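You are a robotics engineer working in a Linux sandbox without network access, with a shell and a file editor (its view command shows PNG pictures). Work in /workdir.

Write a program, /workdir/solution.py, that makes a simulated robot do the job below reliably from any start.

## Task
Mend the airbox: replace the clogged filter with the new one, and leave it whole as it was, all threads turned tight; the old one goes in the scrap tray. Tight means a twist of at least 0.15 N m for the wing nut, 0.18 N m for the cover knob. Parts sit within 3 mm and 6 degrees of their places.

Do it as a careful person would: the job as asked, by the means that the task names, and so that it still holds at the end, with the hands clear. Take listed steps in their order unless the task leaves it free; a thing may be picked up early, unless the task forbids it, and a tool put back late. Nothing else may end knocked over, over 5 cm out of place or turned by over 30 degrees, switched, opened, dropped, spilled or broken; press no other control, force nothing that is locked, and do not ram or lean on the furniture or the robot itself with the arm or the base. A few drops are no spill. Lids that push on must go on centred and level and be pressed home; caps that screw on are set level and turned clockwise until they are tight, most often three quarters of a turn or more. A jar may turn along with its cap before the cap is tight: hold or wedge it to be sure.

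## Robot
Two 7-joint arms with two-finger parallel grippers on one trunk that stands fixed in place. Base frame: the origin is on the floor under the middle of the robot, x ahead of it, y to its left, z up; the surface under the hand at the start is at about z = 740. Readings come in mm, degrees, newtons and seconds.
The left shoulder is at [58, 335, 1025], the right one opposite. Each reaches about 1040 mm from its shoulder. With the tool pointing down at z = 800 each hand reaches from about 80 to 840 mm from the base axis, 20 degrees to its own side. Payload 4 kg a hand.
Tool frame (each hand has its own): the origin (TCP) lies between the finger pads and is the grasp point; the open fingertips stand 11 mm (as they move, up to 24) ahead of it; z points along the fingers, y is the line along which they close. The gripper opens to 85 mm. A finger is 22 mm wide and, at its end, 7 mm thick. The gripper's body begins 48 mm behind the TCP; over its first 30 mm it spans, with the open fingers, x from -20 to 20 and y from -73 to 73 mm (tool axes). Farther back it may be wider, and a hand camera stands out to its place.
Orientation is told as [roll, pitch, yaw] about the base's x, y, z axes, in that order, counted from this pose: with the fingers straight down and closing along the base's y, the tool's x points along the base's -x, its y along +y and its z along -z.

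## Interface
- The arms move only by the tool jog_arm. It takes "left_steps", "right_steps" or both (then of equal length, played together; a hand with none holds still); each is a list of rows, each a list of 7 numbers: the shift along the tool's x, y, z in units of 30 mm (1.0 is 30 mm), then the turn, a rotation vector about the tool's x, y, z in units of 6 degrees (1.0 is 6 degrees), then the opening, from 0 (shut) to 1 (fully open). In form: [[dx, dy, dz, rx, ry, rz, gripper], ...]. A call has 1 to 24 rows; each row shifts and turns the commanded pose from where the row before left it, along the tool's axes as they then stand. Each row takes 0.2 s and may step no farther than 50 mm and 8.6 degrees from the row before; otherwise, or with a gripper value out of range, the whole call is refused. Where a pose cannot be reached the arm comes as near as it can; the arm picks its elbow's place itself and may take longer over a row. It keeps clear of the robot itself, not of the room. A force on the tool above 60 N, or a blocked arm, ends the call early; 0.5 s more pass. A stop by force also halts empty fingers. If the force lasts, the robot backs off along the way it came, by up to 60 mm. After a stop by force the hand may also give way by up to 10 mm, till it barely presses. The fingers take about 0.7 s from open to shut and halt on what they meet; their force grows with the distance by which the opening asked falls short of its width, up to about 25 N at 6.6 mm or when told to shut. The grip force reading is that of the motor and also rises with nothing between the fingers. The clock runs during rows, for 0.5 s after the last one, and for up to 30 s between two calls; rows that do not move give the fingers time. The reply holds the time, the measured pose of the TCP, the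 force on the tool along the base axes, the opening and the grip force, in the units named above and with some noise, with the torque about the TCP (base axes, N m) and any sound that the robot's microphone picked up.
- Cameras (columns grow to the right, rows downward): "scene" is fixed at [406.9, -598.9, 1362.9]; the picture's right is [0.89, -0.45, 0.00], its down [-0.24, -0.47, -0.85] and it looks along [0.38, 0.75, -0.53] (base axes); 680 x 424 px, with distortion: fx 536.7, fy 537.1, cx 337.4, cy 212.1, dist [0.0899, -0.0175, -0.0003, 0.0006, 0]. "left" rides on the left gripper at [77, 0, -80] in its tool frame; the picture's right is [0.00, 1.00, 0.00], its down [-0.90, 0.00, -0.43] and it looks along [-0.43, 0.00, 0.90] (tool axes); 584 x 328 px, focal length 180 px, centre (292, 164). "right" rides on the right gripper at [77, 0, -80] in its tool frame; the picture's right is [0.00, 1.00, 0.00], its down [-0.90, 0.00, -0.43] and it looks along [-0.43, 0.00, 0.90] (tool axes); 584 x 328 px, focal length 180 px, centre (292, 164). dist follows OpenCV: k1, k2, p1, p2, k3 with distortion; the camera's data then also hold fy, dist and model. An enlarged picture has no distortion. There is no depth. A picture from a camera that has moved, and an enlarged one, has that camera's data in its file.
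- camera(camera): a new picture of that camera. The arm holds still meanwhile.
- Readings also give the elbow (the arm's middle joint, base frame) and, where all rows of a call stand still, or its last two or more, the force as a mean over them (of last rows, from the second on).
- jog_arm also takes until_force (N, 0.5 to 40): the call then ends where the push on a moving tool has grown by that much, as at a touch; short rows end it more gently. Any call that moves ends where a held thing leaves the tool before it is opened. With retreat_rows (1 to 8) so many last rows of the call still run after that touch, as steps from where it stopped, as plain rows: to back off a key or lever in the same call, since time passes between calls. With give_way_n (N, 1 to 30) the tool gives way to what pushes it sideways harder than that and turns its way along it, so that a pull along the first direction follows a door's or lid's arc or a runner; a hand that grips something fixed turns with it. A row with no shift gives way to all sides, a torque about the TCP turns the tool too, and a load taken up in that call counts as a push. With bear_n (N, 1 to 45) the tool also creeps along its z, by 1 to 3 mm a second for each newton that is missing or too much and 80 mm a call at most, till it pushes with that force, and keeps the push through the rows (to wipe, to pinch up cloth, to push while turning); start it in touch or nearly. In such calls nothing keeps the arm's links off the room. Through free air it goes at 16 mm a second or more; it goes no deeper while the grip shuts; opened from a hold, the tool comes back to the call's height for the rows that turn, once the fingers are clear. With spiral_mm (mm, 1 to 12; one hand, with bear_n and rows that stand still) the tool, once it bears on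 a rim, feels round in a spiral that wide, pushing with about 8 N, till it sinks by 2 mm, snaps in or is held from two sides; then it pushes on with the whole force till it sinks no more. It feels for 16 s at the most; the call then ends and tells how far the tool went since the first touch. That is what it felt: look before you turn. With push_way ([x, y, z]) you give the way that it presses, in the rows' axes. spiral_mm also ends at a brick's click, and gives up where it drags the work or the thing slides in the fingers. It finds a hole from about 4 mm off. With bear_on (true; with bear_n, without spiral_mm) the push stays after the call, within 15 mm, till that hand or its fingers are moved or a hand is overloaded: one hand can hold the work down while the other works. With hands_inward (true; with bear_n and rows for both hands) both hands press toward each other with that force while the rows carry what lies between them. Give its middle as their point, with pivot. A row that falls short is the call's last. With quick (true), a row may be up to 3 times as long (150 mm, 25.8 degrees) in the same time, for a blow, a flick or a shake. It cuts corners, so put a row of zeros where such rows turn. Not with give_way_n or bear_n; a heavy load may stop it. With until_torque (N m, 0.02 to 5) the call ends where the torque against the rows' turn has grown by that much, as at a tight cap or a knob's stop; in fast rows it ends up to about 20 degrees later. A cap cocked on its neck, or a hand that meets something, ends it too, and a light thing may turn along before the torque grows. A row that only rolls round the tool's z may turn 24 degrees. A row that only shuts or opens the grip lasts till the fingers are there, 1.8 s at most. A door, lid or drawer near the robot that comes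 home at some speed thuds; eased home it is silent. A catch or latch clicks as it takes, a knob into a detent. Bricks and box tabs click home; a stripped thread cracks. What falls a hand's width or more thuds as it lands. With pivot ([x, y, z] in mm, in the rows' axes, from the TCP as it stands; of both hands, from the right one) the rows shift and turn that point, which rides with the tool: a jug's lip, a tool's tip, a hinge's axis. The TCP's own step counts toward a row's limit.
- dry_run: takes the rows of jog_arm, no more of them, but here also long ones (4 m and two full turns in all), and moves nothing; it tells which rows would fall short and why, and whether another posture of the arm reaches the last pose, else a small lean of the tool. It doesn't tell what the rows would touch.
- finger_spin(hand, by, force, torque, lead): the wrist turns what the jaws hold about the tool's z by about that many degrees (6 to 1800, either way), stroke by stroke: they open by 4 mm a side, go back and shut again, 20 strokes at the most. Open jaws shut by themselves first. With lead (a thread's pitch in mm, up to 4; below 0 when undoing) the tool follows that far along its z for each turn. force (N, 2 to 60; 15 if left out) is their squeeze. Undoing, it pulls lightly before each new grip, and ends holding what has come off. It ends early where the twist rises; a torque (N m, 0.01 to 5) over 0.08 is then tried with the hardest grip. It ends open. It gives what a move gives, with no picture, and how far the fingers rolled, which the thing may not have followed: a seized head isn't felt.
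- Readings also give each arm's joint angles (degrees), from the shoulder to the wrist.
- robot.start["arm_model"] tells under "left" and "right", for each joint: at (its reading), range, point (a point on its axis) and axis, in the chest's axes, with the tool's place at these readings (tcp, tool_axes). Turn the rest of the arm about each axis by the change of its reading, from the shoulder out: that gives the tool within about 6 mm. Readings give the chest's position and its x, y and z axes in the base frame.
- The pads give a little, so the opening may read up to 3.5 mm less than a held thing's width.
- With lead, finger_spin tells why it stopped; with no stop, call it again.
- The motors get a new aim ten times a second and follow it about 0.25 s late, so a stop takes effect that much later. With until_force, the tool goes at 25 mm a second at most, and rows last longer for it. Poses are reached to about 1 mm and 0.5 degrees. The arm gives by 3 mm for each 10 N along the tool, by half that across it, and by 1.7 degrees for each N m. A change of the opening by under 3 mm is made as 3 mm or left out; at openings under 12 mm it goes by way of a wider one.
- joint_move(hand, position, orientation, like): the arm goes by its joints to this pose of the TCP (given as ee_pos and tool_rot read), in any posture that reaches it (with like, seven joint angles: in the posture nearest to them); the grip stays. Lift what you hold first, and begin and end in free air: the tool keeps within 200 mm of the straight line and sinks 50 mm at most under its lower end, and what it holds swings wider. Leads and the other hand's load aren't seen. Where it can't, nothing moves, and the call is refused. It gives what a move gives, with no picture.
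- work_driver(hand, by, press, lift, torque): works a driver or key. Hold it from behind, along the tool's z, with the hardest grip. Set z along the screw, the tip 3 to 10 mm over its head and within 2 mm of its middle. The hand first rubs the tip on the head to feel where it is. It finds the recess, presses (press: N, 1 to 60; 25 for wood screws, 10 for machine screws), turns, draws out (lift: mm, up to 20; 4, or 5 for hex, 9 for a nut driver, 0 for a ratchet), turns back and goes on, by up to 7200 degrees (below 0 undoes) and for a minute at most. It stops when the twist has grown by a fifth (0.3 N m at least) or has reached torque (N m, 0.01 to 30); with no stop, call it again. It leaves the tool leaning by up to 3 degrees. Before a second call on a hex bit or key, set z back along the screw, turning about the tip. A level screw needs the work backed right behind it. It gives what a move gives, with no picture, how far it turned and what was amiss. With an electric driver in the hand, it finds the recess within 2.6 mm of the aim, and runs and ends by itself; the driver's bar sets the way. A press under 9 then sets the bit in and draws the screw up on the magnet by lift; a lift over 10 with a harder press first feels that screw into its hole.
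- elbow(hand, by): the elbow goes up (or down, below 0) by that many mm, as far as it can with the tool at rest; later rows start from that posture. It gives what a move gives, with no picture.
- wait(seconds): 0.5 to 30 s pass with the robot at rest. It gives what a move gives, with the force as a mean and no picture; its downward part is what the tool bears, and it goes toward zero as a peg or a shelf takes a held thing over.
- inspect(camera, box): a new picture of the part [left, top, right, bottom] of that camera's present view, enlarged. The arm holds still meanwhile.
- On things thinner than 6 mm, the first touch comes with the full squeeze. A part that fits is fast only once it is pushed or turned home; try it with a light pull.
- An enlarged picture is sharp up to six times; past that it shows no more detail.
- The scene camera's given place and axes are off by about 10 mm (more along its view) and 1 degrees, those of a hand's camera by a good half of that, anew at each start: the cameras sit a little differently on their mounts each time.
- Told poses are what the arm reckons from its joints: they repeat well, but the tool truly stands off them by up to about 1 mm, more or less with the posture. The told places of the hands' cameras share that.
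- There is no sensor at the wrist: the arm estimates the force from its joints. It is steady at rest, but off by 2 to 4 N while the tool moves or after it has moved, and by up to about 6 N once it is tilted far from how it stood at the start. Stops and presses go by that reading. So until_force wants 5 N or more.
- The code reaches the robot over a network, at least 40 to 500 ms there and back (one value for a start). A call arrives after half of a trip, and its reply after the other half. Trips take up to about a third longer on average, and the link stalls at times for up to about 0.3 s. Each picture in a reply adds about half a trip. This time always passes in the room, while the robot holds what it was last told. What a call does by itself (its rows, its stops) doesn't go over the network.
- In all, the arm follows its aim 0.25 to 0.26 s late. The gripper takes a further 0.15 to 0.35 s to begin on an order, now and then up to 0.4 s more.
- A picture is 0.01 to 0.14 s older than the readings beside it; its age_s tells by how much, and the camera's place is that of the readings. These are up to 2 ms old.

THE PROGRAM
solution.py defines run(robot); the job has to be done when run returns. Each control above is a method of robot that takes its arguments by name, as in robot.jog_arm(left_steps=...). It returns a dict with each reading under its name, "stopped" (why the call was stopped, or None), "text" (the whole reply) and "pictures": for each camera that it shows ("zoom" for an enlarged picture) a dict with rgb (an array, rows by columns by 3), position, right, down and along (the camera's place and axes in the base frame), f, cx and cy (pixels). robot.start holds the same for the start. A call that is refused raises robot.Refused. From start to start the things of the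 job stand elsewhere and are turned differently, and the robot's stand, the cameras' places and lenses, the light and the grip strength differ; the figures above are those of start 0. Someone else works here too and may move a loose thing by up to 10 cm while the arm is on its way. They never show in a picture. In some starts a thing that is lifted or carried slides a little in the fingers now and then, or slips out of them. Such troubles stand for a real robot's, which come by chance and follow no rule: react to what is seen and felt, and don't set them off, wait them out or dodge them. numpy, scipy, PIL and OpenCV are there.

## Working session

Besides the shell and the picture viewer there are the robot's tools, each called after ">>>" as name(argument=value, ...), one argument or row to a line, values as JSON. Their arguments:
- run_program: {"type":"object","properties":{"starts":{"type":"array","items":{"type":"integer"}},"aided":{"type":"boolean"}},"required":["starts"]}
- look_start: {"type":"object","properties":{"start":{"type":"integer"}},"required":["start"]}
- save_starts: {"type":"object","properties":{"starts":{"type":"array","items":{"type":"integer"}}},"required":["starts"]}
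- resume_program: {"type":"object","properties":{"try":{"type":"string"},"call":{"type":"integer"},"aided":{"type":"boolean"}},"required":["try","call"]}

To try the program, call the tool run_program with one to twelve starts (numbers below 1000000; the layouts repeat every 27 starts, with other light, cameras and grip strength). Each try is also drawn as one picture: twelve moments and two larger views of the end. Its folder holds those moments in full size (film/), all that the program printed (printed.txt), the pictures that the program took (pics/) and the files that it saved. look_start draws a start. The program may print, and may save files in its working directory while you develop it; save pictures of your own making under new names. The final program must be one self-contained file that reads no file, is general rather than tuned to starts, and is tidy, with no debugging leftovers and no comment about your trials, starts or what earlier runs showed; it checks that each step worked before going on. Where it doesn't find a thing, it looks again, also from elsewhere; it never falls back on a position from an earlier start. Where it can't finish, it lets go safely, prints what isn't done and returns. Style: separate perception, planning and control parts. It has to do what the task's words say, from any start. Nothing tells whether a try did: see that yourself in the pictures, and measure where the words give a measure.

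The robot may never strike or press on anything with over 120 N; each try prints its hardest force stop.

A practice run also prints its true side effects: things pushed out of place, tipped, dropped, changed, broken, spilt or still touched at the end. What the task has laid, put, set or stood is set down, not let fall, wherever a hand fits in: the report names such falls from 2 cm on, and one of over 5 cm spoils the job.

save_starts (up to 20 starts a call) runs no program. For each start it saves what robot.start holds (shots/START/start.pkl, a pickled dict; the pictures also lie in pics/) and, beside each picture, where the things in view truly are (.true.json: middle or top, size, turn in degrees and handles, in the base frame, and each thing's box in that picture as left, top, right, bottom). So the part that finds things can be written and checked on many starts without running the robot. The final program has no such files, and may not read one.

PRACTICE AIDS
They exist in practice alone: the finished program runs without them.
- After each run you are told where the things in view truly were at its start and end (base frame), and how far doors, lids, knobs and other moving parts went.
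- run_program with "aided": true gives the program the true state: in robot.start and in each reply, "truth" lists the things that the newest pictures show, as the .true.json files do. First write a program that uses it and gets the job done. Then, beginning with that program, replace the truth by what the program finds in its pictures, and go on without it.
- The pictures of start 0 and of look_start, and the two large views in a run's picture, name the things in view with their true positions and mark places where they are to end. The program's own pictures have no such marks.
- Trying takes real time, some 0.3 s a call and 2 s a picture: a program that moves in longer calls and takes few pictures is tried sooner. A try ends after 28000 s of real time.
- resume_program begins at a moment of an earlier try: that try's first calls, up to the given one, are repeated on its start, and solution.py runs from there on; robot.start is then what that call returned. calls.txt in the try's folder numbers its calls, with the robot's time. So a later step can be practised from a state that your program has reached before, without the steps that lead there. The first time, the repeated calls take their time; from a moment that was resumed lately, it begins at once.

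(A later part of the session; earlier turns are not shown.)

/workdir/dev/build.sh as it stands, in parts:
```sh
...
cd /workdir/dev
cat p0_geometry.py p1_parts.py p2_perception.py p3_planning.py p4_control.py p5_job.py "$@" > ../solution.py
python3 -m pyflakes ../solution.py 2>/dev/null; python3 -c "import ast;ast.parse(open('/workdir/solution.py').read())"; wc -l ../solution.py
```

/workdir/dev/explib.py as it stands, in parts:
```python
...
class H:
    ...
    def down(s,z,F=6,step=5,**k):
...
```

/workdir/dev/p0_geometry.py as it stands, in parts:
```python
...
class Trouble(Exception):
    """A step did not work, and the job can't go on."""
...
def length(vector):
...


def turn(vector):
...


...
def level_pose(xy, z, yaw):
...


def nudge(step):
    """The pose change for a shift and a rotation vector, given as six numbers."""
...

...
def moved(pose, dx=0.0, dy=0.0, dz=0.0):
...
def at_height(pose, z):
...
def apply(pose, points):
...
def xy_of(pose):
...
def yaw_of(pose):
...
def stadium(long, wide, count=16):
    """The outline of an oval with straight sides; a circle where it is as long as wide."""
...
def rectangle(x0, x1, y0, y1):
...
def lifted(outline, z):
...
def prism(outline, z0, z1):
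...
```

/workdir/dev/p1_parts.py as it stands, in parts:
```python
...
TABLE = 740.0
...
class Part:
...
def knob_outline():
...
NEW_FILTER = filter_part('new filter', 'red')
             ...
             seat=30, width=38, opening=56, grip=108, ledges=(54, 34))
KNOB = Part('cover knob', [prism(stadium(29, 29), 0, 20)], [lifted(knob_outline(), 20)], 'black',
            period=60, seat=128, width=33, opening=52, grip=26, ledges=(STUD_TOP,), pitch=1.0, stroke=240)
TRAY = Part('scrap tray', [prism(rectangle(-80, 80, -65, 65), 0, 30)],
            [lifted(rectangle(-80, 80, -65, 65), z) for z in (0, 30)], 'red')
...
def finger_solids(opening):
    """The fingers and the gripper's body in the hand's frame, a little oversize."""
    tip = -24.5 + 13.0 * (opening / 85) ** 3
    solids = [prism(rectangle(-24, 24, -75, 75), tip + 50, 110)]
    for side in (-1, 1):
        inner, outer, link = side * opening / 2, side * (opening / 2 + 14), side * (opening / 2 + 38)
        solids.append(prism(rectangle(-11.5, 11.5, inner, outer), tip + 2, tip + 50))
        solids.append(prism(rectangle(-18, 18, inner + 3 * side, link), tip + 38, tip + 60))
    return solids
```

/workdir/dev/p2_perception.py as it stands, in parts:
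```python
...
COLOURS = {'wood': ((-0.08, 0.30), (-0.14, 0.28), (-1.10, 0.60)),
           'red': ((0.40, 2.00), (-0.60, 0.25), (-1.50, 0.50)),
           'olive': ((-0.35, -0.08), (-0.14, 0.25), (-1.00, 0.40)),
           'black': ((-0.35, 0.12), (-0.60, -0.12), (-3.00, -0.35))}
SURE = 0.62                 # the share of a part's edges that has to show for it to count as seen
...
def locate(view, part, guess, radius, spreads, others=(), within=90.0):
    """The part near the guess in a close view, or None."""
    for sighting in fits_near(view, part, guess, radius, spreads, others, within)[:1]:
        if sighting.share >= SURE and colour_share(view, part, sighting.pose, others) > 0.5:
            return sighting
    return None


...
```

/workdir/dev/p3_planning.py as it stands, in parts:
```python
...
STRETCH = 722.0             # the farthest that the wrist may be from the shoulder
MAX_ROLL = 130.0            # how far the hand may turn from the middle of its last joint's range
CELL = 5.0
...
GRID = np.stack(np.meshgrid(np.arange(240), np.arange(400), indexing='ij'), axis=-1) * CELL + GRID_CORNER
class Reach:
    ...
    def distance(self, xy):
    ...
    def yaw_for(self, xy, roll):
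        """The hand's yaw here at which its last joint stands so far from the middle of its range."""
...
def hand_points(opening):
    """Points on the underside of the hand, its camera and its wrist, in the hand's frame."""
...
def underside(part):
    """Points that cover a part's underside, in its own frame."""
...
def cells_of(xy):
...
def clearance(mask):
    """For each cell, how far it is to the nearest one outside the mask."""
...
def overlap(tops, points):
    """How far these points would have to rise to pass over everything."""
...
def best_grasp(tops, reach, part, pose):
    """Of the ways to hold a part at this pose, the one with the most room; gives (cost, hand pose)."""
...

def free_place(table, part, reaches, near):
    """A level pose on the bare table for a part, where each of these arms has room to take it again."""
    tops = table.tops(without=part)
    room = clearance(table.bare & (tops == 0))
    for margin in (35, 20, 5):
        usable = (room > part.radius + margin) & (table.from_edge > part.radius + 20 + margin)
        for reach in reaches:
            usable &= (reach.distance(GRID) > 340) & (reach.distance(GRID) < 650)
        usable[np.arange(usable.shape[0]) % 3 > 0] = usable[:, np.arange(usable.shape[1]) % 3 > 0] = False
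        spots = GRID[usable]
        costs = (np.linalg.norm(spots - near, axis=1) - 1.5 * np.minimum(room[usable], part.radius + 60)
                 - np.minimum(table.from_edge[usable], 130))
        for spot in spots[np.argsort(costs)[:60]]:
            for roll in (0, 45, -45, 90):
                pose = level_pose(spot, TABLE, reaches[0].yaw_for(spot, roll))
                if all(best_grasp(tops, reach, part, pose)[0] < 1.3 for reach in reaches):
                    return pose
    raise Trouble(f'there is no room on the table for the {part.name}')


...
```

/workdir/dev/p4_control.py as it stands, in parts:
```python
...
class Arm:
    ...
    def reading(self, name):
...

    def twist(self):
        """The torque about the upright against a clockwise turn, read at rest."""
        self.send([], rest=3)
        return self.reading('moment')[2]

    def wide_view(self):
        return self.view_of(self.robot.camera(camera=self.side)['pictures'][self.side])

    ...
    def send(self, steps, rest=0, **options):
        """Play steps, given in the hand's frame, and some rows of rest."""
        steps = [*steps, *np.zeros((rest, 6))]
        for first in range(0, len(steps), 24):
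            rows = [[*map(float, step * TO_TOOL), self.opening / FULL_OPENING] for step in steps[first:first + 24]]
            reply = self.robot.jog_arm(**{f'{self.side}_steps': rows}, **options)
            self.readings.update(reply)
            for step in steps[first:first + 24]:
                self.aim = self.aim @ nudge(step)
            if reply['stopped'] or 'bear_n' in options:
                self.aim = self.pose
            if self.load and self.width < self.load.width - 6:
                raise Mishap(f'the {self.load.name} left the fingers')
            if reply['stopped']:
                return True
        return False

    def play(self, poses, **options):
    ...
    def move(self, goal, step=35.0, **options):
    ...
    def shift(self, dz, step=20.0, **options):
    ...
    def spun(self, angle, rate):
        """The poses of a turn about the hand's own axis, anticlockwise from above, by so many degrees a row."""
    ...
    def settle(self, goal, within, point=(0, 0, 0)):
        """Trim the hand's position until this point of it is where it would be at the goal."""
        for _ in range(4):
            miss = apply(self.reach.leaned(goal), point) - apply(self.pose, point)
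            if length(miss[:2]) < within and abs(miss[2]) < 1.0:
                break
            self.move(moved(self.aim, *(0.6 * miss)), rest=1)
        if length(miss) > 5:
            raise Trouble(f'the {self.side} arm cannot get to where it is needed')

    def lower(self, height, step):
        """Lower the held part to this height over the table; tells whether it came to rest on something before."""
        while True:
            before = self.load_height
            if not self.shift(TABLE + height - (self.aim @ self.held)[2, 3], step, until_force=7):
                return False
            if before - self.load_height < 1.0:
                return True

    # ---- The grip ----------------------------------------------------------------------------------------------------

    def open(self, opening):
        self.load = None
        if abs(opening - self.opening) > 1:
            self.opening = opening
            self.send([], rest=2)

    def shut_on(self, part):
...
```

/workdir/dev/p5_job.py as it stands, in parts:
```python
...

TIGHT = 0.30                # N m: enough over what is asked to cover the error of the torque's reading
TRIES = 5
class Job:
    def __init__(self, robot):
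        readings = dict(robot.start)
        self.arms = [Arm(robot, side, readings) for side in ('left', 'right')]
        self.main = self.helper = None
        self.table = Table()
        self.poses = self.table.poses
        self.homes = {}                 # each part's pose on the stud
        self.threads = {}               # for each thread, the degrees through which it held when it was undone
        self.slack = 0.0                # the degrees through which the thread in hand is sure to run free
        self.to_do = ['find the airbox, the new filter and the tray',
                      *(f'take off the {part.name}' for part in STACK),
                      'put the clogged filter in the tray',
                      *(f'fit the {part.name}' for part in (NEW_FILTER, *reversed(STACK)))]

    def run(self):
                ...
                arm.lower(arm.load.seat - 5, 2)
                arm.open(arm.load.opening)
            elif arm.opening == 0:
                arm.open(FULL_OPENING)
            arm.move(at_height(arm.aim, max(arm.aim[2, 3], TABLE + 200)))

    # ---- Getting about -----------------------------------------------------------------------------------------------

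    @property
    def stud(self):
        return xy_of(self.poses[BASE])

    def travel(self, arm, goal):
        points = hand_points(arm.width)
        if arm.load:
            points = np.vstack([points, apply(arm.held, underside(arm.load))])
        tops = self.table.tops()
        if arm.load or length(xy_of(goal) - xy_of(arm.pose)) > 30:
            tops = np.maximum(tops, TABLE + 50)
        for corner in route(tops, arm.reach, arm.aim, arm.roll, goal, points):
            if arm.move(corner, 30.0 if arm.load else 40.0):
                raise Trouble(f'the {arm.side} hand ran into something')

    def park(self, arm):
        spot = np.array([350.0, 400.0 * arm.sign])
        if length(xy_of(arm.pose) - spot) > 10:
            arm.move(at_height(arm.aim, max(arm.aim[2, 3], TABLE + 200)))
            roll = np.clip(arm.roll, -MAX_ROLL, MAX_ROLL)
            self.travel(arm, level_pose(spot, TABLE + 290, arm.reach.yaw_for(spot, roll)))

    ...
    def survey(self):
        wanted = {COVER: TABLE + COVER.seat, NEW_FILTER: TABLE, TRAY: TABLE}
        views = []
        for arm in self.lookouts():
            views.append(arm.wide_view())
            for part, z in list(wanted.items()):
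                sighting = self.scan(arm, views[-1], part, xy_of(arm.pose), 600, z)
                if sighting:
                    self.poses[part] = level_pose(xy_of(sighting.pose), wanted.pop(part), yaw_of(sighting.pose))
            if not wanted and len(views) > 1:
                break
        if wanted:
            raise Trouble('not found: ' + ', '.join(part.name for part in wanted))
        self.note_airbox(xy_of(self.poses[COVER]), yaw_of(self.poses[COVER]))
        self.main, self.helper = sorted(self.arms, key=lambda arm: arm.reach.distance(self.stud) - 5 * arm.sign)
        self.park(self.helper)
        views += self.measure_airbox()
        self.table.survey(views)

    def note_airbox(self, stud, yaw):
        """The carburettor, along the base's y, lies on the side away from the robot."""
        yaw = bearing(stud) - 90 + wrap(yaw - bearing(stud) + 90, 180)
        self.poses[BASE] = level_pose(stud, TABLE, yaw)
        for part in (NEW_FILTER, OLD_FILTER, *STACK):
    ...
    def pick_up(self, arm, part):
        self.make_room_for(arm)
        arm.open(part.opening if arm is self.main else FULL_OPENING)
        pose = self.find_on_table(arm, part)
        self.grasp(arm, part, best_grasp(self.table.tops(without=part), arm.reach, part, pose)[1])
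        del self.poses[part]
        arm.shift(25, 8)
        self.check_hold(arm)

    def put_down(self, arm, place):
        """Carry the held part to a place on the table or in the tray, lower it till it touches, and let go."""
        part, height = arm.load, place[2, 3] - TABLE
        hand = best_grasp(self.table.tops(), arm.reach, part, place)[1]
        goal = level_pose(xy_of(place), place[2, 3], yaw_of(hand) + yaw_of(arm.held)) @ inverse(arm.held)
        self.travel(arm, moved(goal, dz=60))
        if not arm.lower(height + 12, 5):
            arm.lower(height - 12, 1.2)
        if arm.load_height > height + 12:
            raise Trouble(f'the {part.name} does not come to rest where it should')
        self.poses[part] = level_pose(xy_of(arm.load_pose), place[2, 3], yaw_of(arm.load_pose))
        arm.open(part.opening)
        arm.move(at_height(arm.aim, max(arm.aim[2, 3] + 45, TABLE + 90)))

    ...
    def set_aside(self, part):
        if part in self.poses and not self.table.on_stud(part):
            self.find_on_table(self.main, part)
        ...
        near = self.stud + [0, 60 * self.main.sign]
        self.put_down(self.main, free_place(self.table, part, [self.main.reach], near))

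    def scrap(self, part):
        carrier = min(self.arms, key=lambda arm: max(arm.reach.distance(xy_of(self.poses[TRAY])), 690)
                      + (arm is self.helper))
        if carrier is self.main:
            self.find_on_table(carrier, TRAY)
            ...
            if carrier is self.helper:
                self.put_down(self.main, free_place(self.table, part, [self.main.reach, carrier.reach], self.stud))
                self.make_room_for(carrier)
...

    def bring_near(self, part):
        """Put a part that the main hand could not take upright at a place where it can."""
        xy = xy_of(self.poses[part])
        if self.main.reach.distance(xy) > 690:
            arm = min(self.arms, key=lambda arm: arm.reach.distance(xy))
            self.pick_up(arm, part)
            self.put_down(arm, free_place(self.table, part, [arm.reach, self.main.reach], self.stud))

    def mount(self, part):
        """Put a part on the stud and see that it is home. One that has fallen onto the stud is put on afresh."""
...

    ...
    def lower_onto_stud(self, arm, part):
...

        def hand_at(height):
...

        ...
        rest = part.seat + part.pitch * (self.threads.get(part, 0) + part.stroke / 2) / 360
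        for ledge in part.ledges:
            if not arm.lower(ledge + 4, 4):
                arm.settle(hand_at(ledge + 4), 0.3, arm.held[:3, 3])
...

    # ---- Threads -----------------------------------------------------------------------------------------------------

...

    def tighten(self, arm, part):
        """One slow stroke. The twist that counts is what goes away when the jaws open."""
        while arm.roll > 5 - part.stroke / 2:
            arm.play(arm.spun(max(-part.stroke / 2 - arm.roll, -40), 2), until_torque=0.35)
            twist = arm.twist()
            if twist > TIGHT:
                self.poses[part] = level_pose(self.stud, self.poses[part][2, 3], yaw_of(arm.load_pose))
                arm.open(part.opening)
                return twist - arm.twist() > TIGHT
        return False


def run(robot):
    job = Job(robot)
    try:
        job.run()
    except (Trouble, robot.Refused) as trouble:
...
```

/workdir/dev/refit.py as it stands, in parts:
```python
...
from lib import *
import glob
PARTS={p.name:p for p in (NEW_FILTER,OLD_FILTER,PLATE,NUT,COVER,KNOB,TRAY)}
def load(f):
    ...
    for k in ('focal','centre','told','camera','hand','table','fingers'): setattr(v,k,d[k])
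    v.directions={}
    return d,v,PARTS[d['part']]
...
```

View /tmp/v.png

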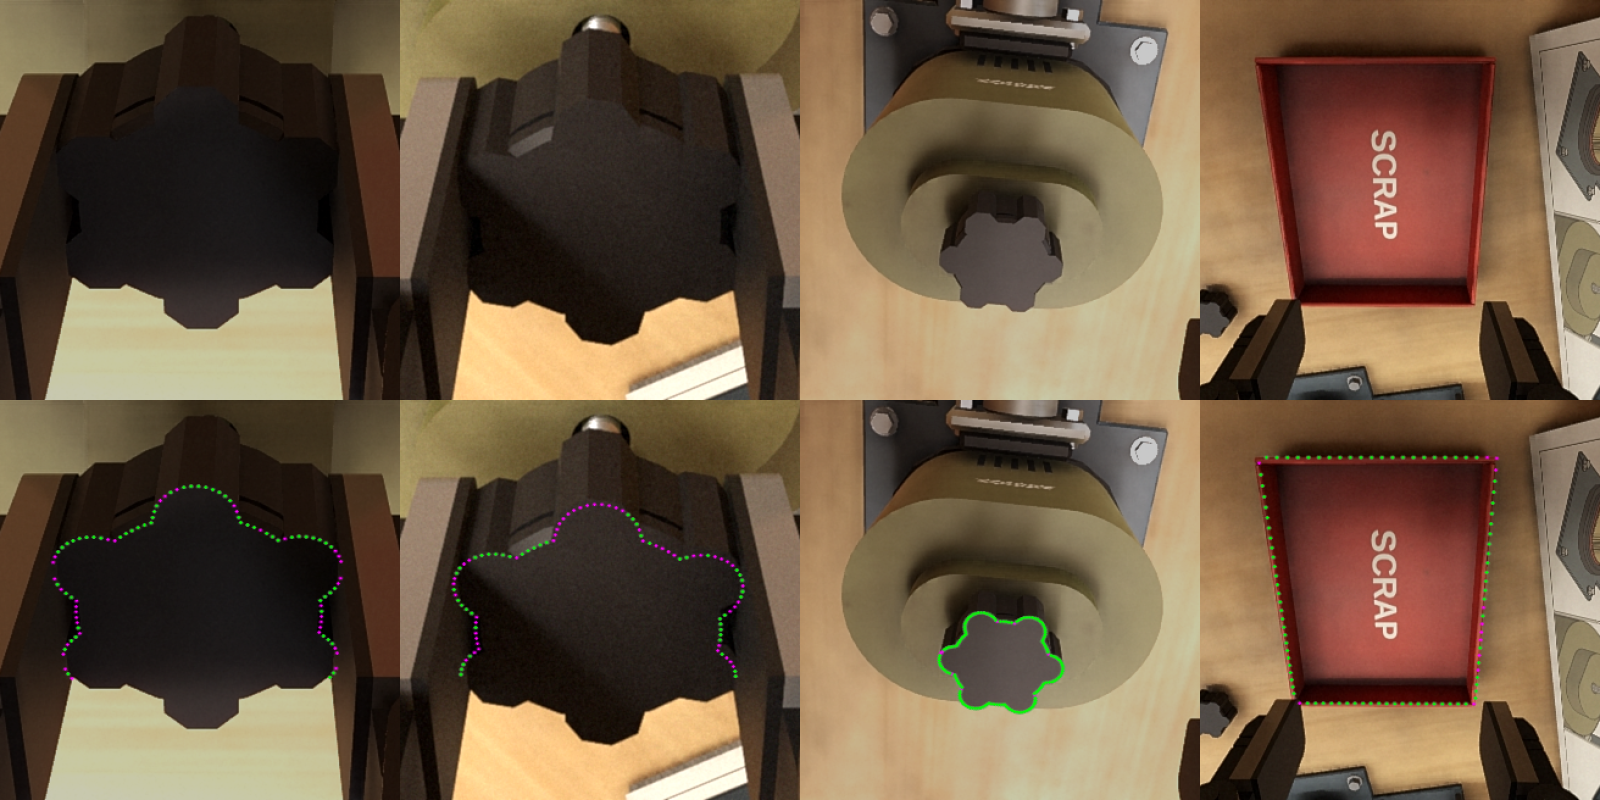

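```bash
cd /workdir/dev; cat > ed.py <<'EOF'
"""Small editing helpers."""
class F:
    def __init__(s,name): s.n='/workdir/dev/'+name; s.t=open(s.n).read()
    def rep(s,a,b,count=1):
        assert s.t.count(a)>=1,('missing',a); assert count!=1 or s.t.count(a)==1,('many',a); s.t=s.t.replace(a,b); return s
    def sub(s,a,b,new):
        i=s.t.index(a); j=s.t.index(b,i+1) if b else len(s.t); s.t=s.t[:i]+new+s.t[j:]; return s
    def save(s): open(s.n,'w').write(s.t)
EOF
python3 - <<'EOF'
from ed import F
f=F('p1_parts.py')
f.rep("solids = [prism(rectangle(-24, 24, -75, 75), tip + 50, 110)]","solids = [prism(rectangle(-22, 22, -75, 75), 42, 110)]")
f.rep("""KNOB = Part('cover knob', [prism(stadium(29, 29), 0, 20)], [lifted(knob_outline(), 20)], 'black',
            period=60,""","""KNOB = Part('cover knob', [prism(stadium(28.4, 28.4), 0, 20)]
            + [prism(stadium(36.4, 9.4) @ turn([0, 0, angle])[:2, :2], 0, 20) for angle in (0, 60, 120)],
            [lifted(knob_outline(), 20), lifted(knob_outline(), 0)], 'black',
            period=60,""")
f.save()
f=F('p2_perception.py')
f.rep("'red': ((0.40, 2.00)","'red': ((0.34, 2.00)").rep("'black': ((-0.35, 0.12), (-0.60, -0.12), (-3.00, -0.35))","'black': ((-0.35, 0.15), (-0.60, -0.10), (-3.00, -0.25))")
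f.rep("sighting.pose, others) > 0.5","sighting.pose, others) > 0.25")
f.save()

f=F('p3_planning.py')
f.sub("def free_place(",None,'''def free_place(table, part, reaches, near, keep_free=()):
    """A level pose on the bare table for a part, where each of these arms has room to take it again."""
    tops = table.tops(without=part)
    free = table.bare & (tops == 0)
    for spot in keep_free:
        free &= np.linalg.norm(GRID - spot, axis=-1) > 70
    room = clearance(free)
    for margin, farthest in ((35, 650), (20, 650), (10, 690)):
        usable = (room > part.radius + margin) & (table.from_edge > part.radius + 20 + margin)
        for reach in reaches:
            usable &= (reach.distance(GRID) > 340) & (reach.distance(GRID) < farthest)
        usable[np.arange(usable.shape[0]) % 3 > 0] = usable[:, np.arange(usable.shape[1]) % 3 > 0] = False
        spots = GRID[usable]
        costs = (np.linalg.norm(spots - near, axis=1) - 1.5 * np.minimum(room[usable], part.radius + 60)
                 - np.minimum(table.from_edge[usable], 130))
        for spot in spots[np.argsort(costs)[:60]]:
            for roll in (0, 45, -45, 90):
                pose = level_pose(spot, TABLE, reaches[0].yaw_for(spot, roll))
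                if all(best_grasp(tops, reach, part, pose)[0] < 1.3 for reach in reaches):
                    return pose
    raise Trouble(f'there is no room on the table for the {part.name}')


def lowest_z(tops, pose, points):
    """How low a hand may be at this place, to pass over everything."""
    return min(pose[2, 3] + overlap(tops, apply(pose, points)) + 8, TABLE + 320)


def route(tops, reach, start, roll, goal, points):
    """The corners of a way for the hand: straight if that is clear, else up, over and down."""
    line = reach.line(start, roll, goal, 10)
    needed = [lowest_z(tops, pose, points) for pose in line]
    if all(pose[2, 3] >= z for pose, z in zip(line, needed)):
        return [goal]
    z = max(*needed, min(start[2, 3], goal[2, 3]))
    corners = [at_height(start, z)] if z > start[2, 3] + 1 else []
    return corners + ([at_height(goal, z)] if z > goal[2, 3] + 1 else []) + [goal]


def detour(table, reach, start, goal, radius):
    """The turning point of a short way for a load of this radius that keeps over the bare table where it can."""
    roomy = (clearance(table.tops() == 0) > radius + 10) & (table.from_edge > radius + 30)
    marks = np.arange(-240, 241, 20.0)
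    middle = (start + goal) / 2
    turns = np.array([(x, y) for x in marks for y in marks]) + middle
    turns = np.vstack([middle, turns[(reach.distance(turns) > 330) & (reach.distance(turns) < 680)]])
    costs = np.linalg.norm(turns - middle, axis=1) / 20
    for end in (start, goal):
        cells = cells_of(end + np.linspace(0, 1, 40)[:, None, None] * (turns - end))
        costs += np.linalg.norm(turns - end, axis=1) * (6 - 5 * roomy[cells[..., 0], cells[..., 1]].mean(axis=0))
    return turns[costs.argmin()]


def low_route(tops, reach, start, roll, turning_point, goal, points):
    """The corners of a way for a loaded hand: it is high only where it has to be."""
    first, second = length(turning_point - xy_of(start)), length(xy_of(goal) - turning_point)
    roll_there = roll + (reach.roll(goal) - roll) * first / (first + second)
    bend = level_pose(turning_point, goal[2, 3], reach.yaw_for(turning_point, roll_there))
    legs = reach.line(start, roll, bend, 10), reach.line(bend, roll_there, goal, 10)
    poses = [start, *legs[0], *legs[1]]
    needed = ndimage.grey_closing(ndimage.maximum_filter1d([lowest_z(tops, pose, points) for pose in poses], 3), 7)
    needed = np.where(needed > needed.min() + 15, needed.max(), np.minimum(needed.min() + 15, needed.max()))
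    corners = [at_height(start, needed[0])]
    for index, (before, z, after) in enumerate(zip(needed, needed[1:], needed[2:]), start=1):
        if z < before or z < after:
            corners += [at_height(poses[index], level) for level in (max(before, z), z, max(z, after))]
        elif index == len(legs[0]):
            corners.append(at_height(poses[index], z))
    corners += [at_height(goal, needed[-1]), goal]
    return [b for a, b in zip([start, *corners], corners) if length(b[:3, 3] - a[:3, 3]) > 3 or b is goal]


''')
f.save()

f=F('p4_control.py')
f.rep("""            for step in steps[first:first + 24]:
                self.aim = self.aim @ nudge(step)
            if reply['stopped'] or 'bear_n' in options:
                self.aim = self.pose
""","""            start = self.aim
            for step in steps[first:first + 24]:
                self.aim = self.aim @ nudge(step)
            if reply['stopped'] and 'until_force' in options:
                way = (self.aim[:3, 3] - start[:3, 3]) / max(length(self.aim[:3, 3] - start[:3, 3]), 1e-6)
                self.aim = moved(start, *(way * (way @ (self.pose[:3, 3] - start[:3, 3]))))
            elif reply['stopped'] or 'bear_n' in options:
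                self.aim = self.pose
""")
f.rep("""        for _ in range(4):
            miss = apply""","""        self.aim = moved(self.aim, *(0.3 * (self.pose[:3, 3] - self.aim[:3, 3])))
        for _ in range(4):
            miss = apply""")
f.sub("    def lower(self","    # ---- The grip",'''    def lower(self, height, step):
        """Lower the held part to this height over the table; tells whether it came to rest on something before."""
        while True:
            before = self.load_height
            touched = self.shift(TABLE + height - (self.aim @ self.held)[2, 3], step, until_force=7)
            if not touched or before - self.load_height < 1.0:
                return touched or self.load_height > height + 3

''')
f.sub("    def twist(self)","    def wide_view",'''    @property
    def twist(self):
        """The torque about the upright against a clockwise turn."""
        return self.reading('moment')[2]

''')
f.save()

f=F('p5_job.py')
f.sub("TIGHT = 0.30","TRIES","TIGHT = 0.28                # N m: enough over what is asked to cover the error of the torque's reading\n")
f.rep("        self.homes = {} ","        self.keep_free = []             # where one hand can pass a filter to the other\n        self.homes = {} ")
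f.sub("    def travel(self","    def park(",'''    def travel(self, arm, goal):
        """Go to a pose over or round whatever is in the way; a load is carried low and over the bare table."""
        points, tops = hand_points(arm.width), self.table.tops()
        far = length(xy_of(goal) - xy_of(arm.pose)) > 30
        if arm.load:
            points = np.vstack([points, apply(arm.held, underside(arm.load))])
        if arm.load and far:
            turning_point = detour(self.table, arm.reach, xy_of(arm.aim), xy_of(goal), arm.load.radius)
            corners = low_route(np.maximum(tops, TABLE + 15), arm.reach, arm.aim, arm.roll, turning_point, goal, points)
        else:
            corners = route(np.maximum(tops, far * (TABLE + 50)), arm.reach, arm.aim, arm.roll, goal, points)
        for corner in corners:
            if arm.move(corner, 25.0 if arm.load else 40.0):
                raise Trouble(f'the {arm.side} hand ran into something')

''')
f.rep("""        self.table.survey(views)
""","""        self.table.survey(views)
        if any(self.arm_for(part) is self.helper for part in (NEW_FILTER, TRAY)):
            self.keep_free.append(xy_of(self.passing_place(NEW_FILTER)))

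    def arm_for(self, part):
        """The main hand if it can reach the part upright, else the nearer one."""
        xy = xy_of(self.poses[part])
        return min((self.main, self.helper), key=lambda arm: max(arm.reach.distance(xy), UPRIGHT_REACH))

    def passing_place(self, part):
        return free_place(self.table, part, [self.main.reach, self.helper.reach], self.stud)
""")
f.rep("free_place(self.table, part, [self.main.reach], near))","free_place(self.table, part, [self.main.reach], near, self.keep_free))")
f.sub("        carrier = min(","        if carrier is self.main","        carrier = self.arm_for(TRAY)\n")
f.rep("free_place(self.table, part, [self.main.reach, carrier.reach], self.stud))","self.passing_place(part))")
f.sub("        xy = xy_of(self.poses[part])\n        if self.main","    def mount(",'''        if self.main.reach.distance(xy_of(self.poses[part])) > UPRIGHT_REACH:
            arm = self.arm_for(part)
            self.pick_up(arm, part)
            self.put_down(arm, free_place(self.table, part, [arm.reach, self.main.reach], xy_of(arm.pose)))

''')
f.rep("self.travel(arm, moved(goal, dz=60))","self.travel(arm, moved(goal, dz=38))")
f.rep("        arm.shift(25, 8)\n","        arm.shift(30, 8)\n")
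f.sub("        for ledge in part.ledges:\n            if not arm.lower","    # ---- Threads",'''
        def feed(height, step):
            for _ in range(3):
                if arm.load_height < max(height, rest) + 1 or not arm.lower(height, step) or arm.load_height < rest + 2:
                    return
                arm.send([], rest=2, bear_n=8, spiral_mm=3)

        for ledge in part.ledges:
            feed(ledge + 4, 4)
            if arm.load_height > ledge + 2:
                arm.settle(hand_at(ledge + 4), 0.35, arm.held[:3, 3])
            feed(ledge - 9, 1)
        feed(rest + 4, 3)
        feed(rest - 8, 1)
        if arm.load_height > rest + 3:
            raise Trouble(f'the {part.name} does not go down the stud')

''')
f.sub("    def tighten(self","def run(robot)",'''    def tighten(self, arm, part):
        """One slow stroke, in small steps once it drags. The twist that counts is what goes when the jaws open."""
        width = arm.width
        while arm.roll > 5 - part.stroke / 2:
            dragged = arm.play(arm.spun(max(-part.stroke / 2 - arm.roll, -40), 2), until_torque=0.3)
            for _ in range(18 if dragged else 1):
                arm.play(arm.spun(-2.5, 2.5), rest=3)
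                twist = arm.twist
                if twist > TIGHT + 0.12 or arm.width > width + 1.5:
                    self.poses[part] = level_pose(self.stud, self.poses[part][2, 3], yaw_of(arm.load_pose))
                    arm.open(part.opening)
                    return twist - arm.twist > TIGHT
        return False


''')
f.save()
f=F('p3_planning.py'); f.rep("MAX_ROLL = ","UPRIGHT_REACH = 690.0       # how far from its shoulder a hand works at the table without leaning\nMAX_ROLL = "); f.save()
EOF
./build.sh dbg.py; sed -i "s/    v.directions={}/    v.directions={}\n    if NEWF: v.fingers=[planes_of(apply(v.hand,s)) for s in finger_solids(PARTS[d['part']].width)] if d['spreads'][0]<10 else v.fingers/; s/^import glob/import glob\nNEWF=True/" refit.py; for r in 016_start0 016_start3 016_start9; do python3 refit.py $r knob | sed 's/, /,/g'; done
```

```text
1361 ../solution.py
oc0013k cover kn 0.1s [0.78,0.78,0.36,0.31] [596.81,50.15,877.42,0.0,0.0,-90.29]  ([600.0,50.0],868.0,-90.0)
oc0017k cover kn 0.1s [0.83,0.82,0.33,0.31] [598.82,46.71,877.54,-0.0,0.0,-90.38]  ([600.0,50.0],868.0,-90.0)
oc0021k cover kn 0.1s [0.84,0.83,0.82,0.29] [602.52,47.36,877.59,-0.0,-0.0,-90.29]  ([600.0,50.0],868.0,-90.0)
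oc0025k cover kn 0.1s [0.76,0.76,0.32,0.29] [602.82,51.47,877.27,-0.0,-0.0,-90.35]  ([600.0,50.0],868.0,-90.0)
oc0028k cover kn 0.1s [0.81,0.81,0.59,0.37] [600.14,49.09,867.25,-0.0,-0.0,-90.58]  ([600.0,50.0],868.0,-90.0)
oc0082k cover kn 0.1s [0.69,0.48,0.42] [599.58,47.58,888.68,0.04,-0.31,-88.01] ('H',[1.49,-0.0,-25.98,-0.0,-0.27,0.09]) ([599.0,49.0],890.0,-87.0)
oc0468k cover kn 0.2s [0.84,0.84,0.83,0.34] [572.01,199.55,739.79,0.0,-0.0,164.46]  ([572.0,200.0],740.0,165.0)
oc0476k cover kn 0.1s [0.67,0.5,0.43] [571.83,199.51,764.24,0.22,-0.1,164.52] ('H',[0.2,-0.0,-26.32,0.0,0.02,-0.1]) ([572.0,200.0],765.0,165.0)
oc0479k cover kn 0.1s [0.69,0.66,0.66] [599.8,49.18,886.0,-0.16,0.42,-90.32] ('H',[0.86,0.02,-27.02,0.0,0.29,-0.16]) ([600.0,51.0],887.0,-90.0)
oc0626k cover kn 0.2s [0.79,0.79,0.47,0.37] [600.02,49.37,867.4,-0.0,-0.0,-114.89]  ([600.0,50.0],868.0,-114.0)
oc0013k cover kn 0.1s [0.79,0.78,0.35,0.28] [656.41,-4.97,867.0,0.0,-0.0,-90.1]  ([650.0,0.0],868.0,-90.0)
oc0017k cover kn 0.1s [0.89,0.87,0.87,0.32] [656.63,3.46,866.97,0.0,0.0,-90.0]  ([650.0,0.0],868.0,-90.0)
oc0021k cover kn 0.1s [0.93,0.93,0.93,0.24] [648.24,6.61,867.41,-0.0,0.0,-90.08]  ([650.0,0.0],868.0,-90.0)
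oc0025k cover kn 0.1s [0.88,0.88,0.88,0.3] [643.12,-1.08,867.2,-0.0,-0.0,-90.19]  ([650.0,0.0],868.0,-90.0)
oc0029k cover kn 0.1s [0.88,0.87,0.86,0.28] [652.97,6.55,867.16,0.0,0.0,-90.1]  ([650.0,0.0],868.0,-90.0)
oc0032k cover kn 0.1s [0.8,0.8,0.57,0.27] [649.88,-0.17,866.96,-0.0,0.0,-90.39]  ([650.0,0.0],868.0,-90.0)
oc0087k cover kn 0.1s [0.54,0.51,0.5] [650.98,-0.27,887.49,-0.0,-0.2,-89.58] ('H',[-0.11,-0.0,-26.86,0.0,0.06,-0.17]) ([650.0,1.0],888.0,-90.0)
oc0013k cover kn 0.1s [0.85,0.85,0.85,0.32] [601.4,-100.87,865.53,0.0,0.0,-89.31]  ([600.0,-100.0],868.0,-90.0)
oc0017k cover kn 0.1s [0.87,0.85,0.85,0.34] [599.31,-101.51,865.39,0.0,-0.0,-89.25]  ([600.0,-100.0],868.0,-90.0)
oc0021k cover kn 0.1s [0.91,0.91,0.91,0.3] [598.35,-99.56,865.84,0.0,-0.0,-89.2]  ([600.0,-100.0],868.0,-90.0)
oc0025k cover kn 0.1s [0.83,0.83,0.41,0.41] [599.86,-97.26,864.75,-0.0,-0.0,-89.21]  ([600.0,-100.0],868.0,-90.0)
oc0028k cover kn 0.1s [0.83,0.83,0.63,0.49] [599.8,-99.06,867.03,-0.0,0.0,-89.11]  ([600.0,-100.0],868.0,-90.0)
oc0079k cover kn 0.1s [0.43,0.43,0.34] [600.8,-99.33,889.95,0.05,-0.33,-96.52] ('H',[-0.26,0.49,-24.13,-0.0,-0.14,-59.94]) ([601.0,-101.0],889.0,-95.0)  File "<stdin>", line 146
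    ""","""        self.table.survey(views)
        ^^^^^^^^^^^^^^^^^^^^^^^^^^^^^^^^^^^
SyntaxError: invalid syntax. Perhaps you forgot a comma?
```

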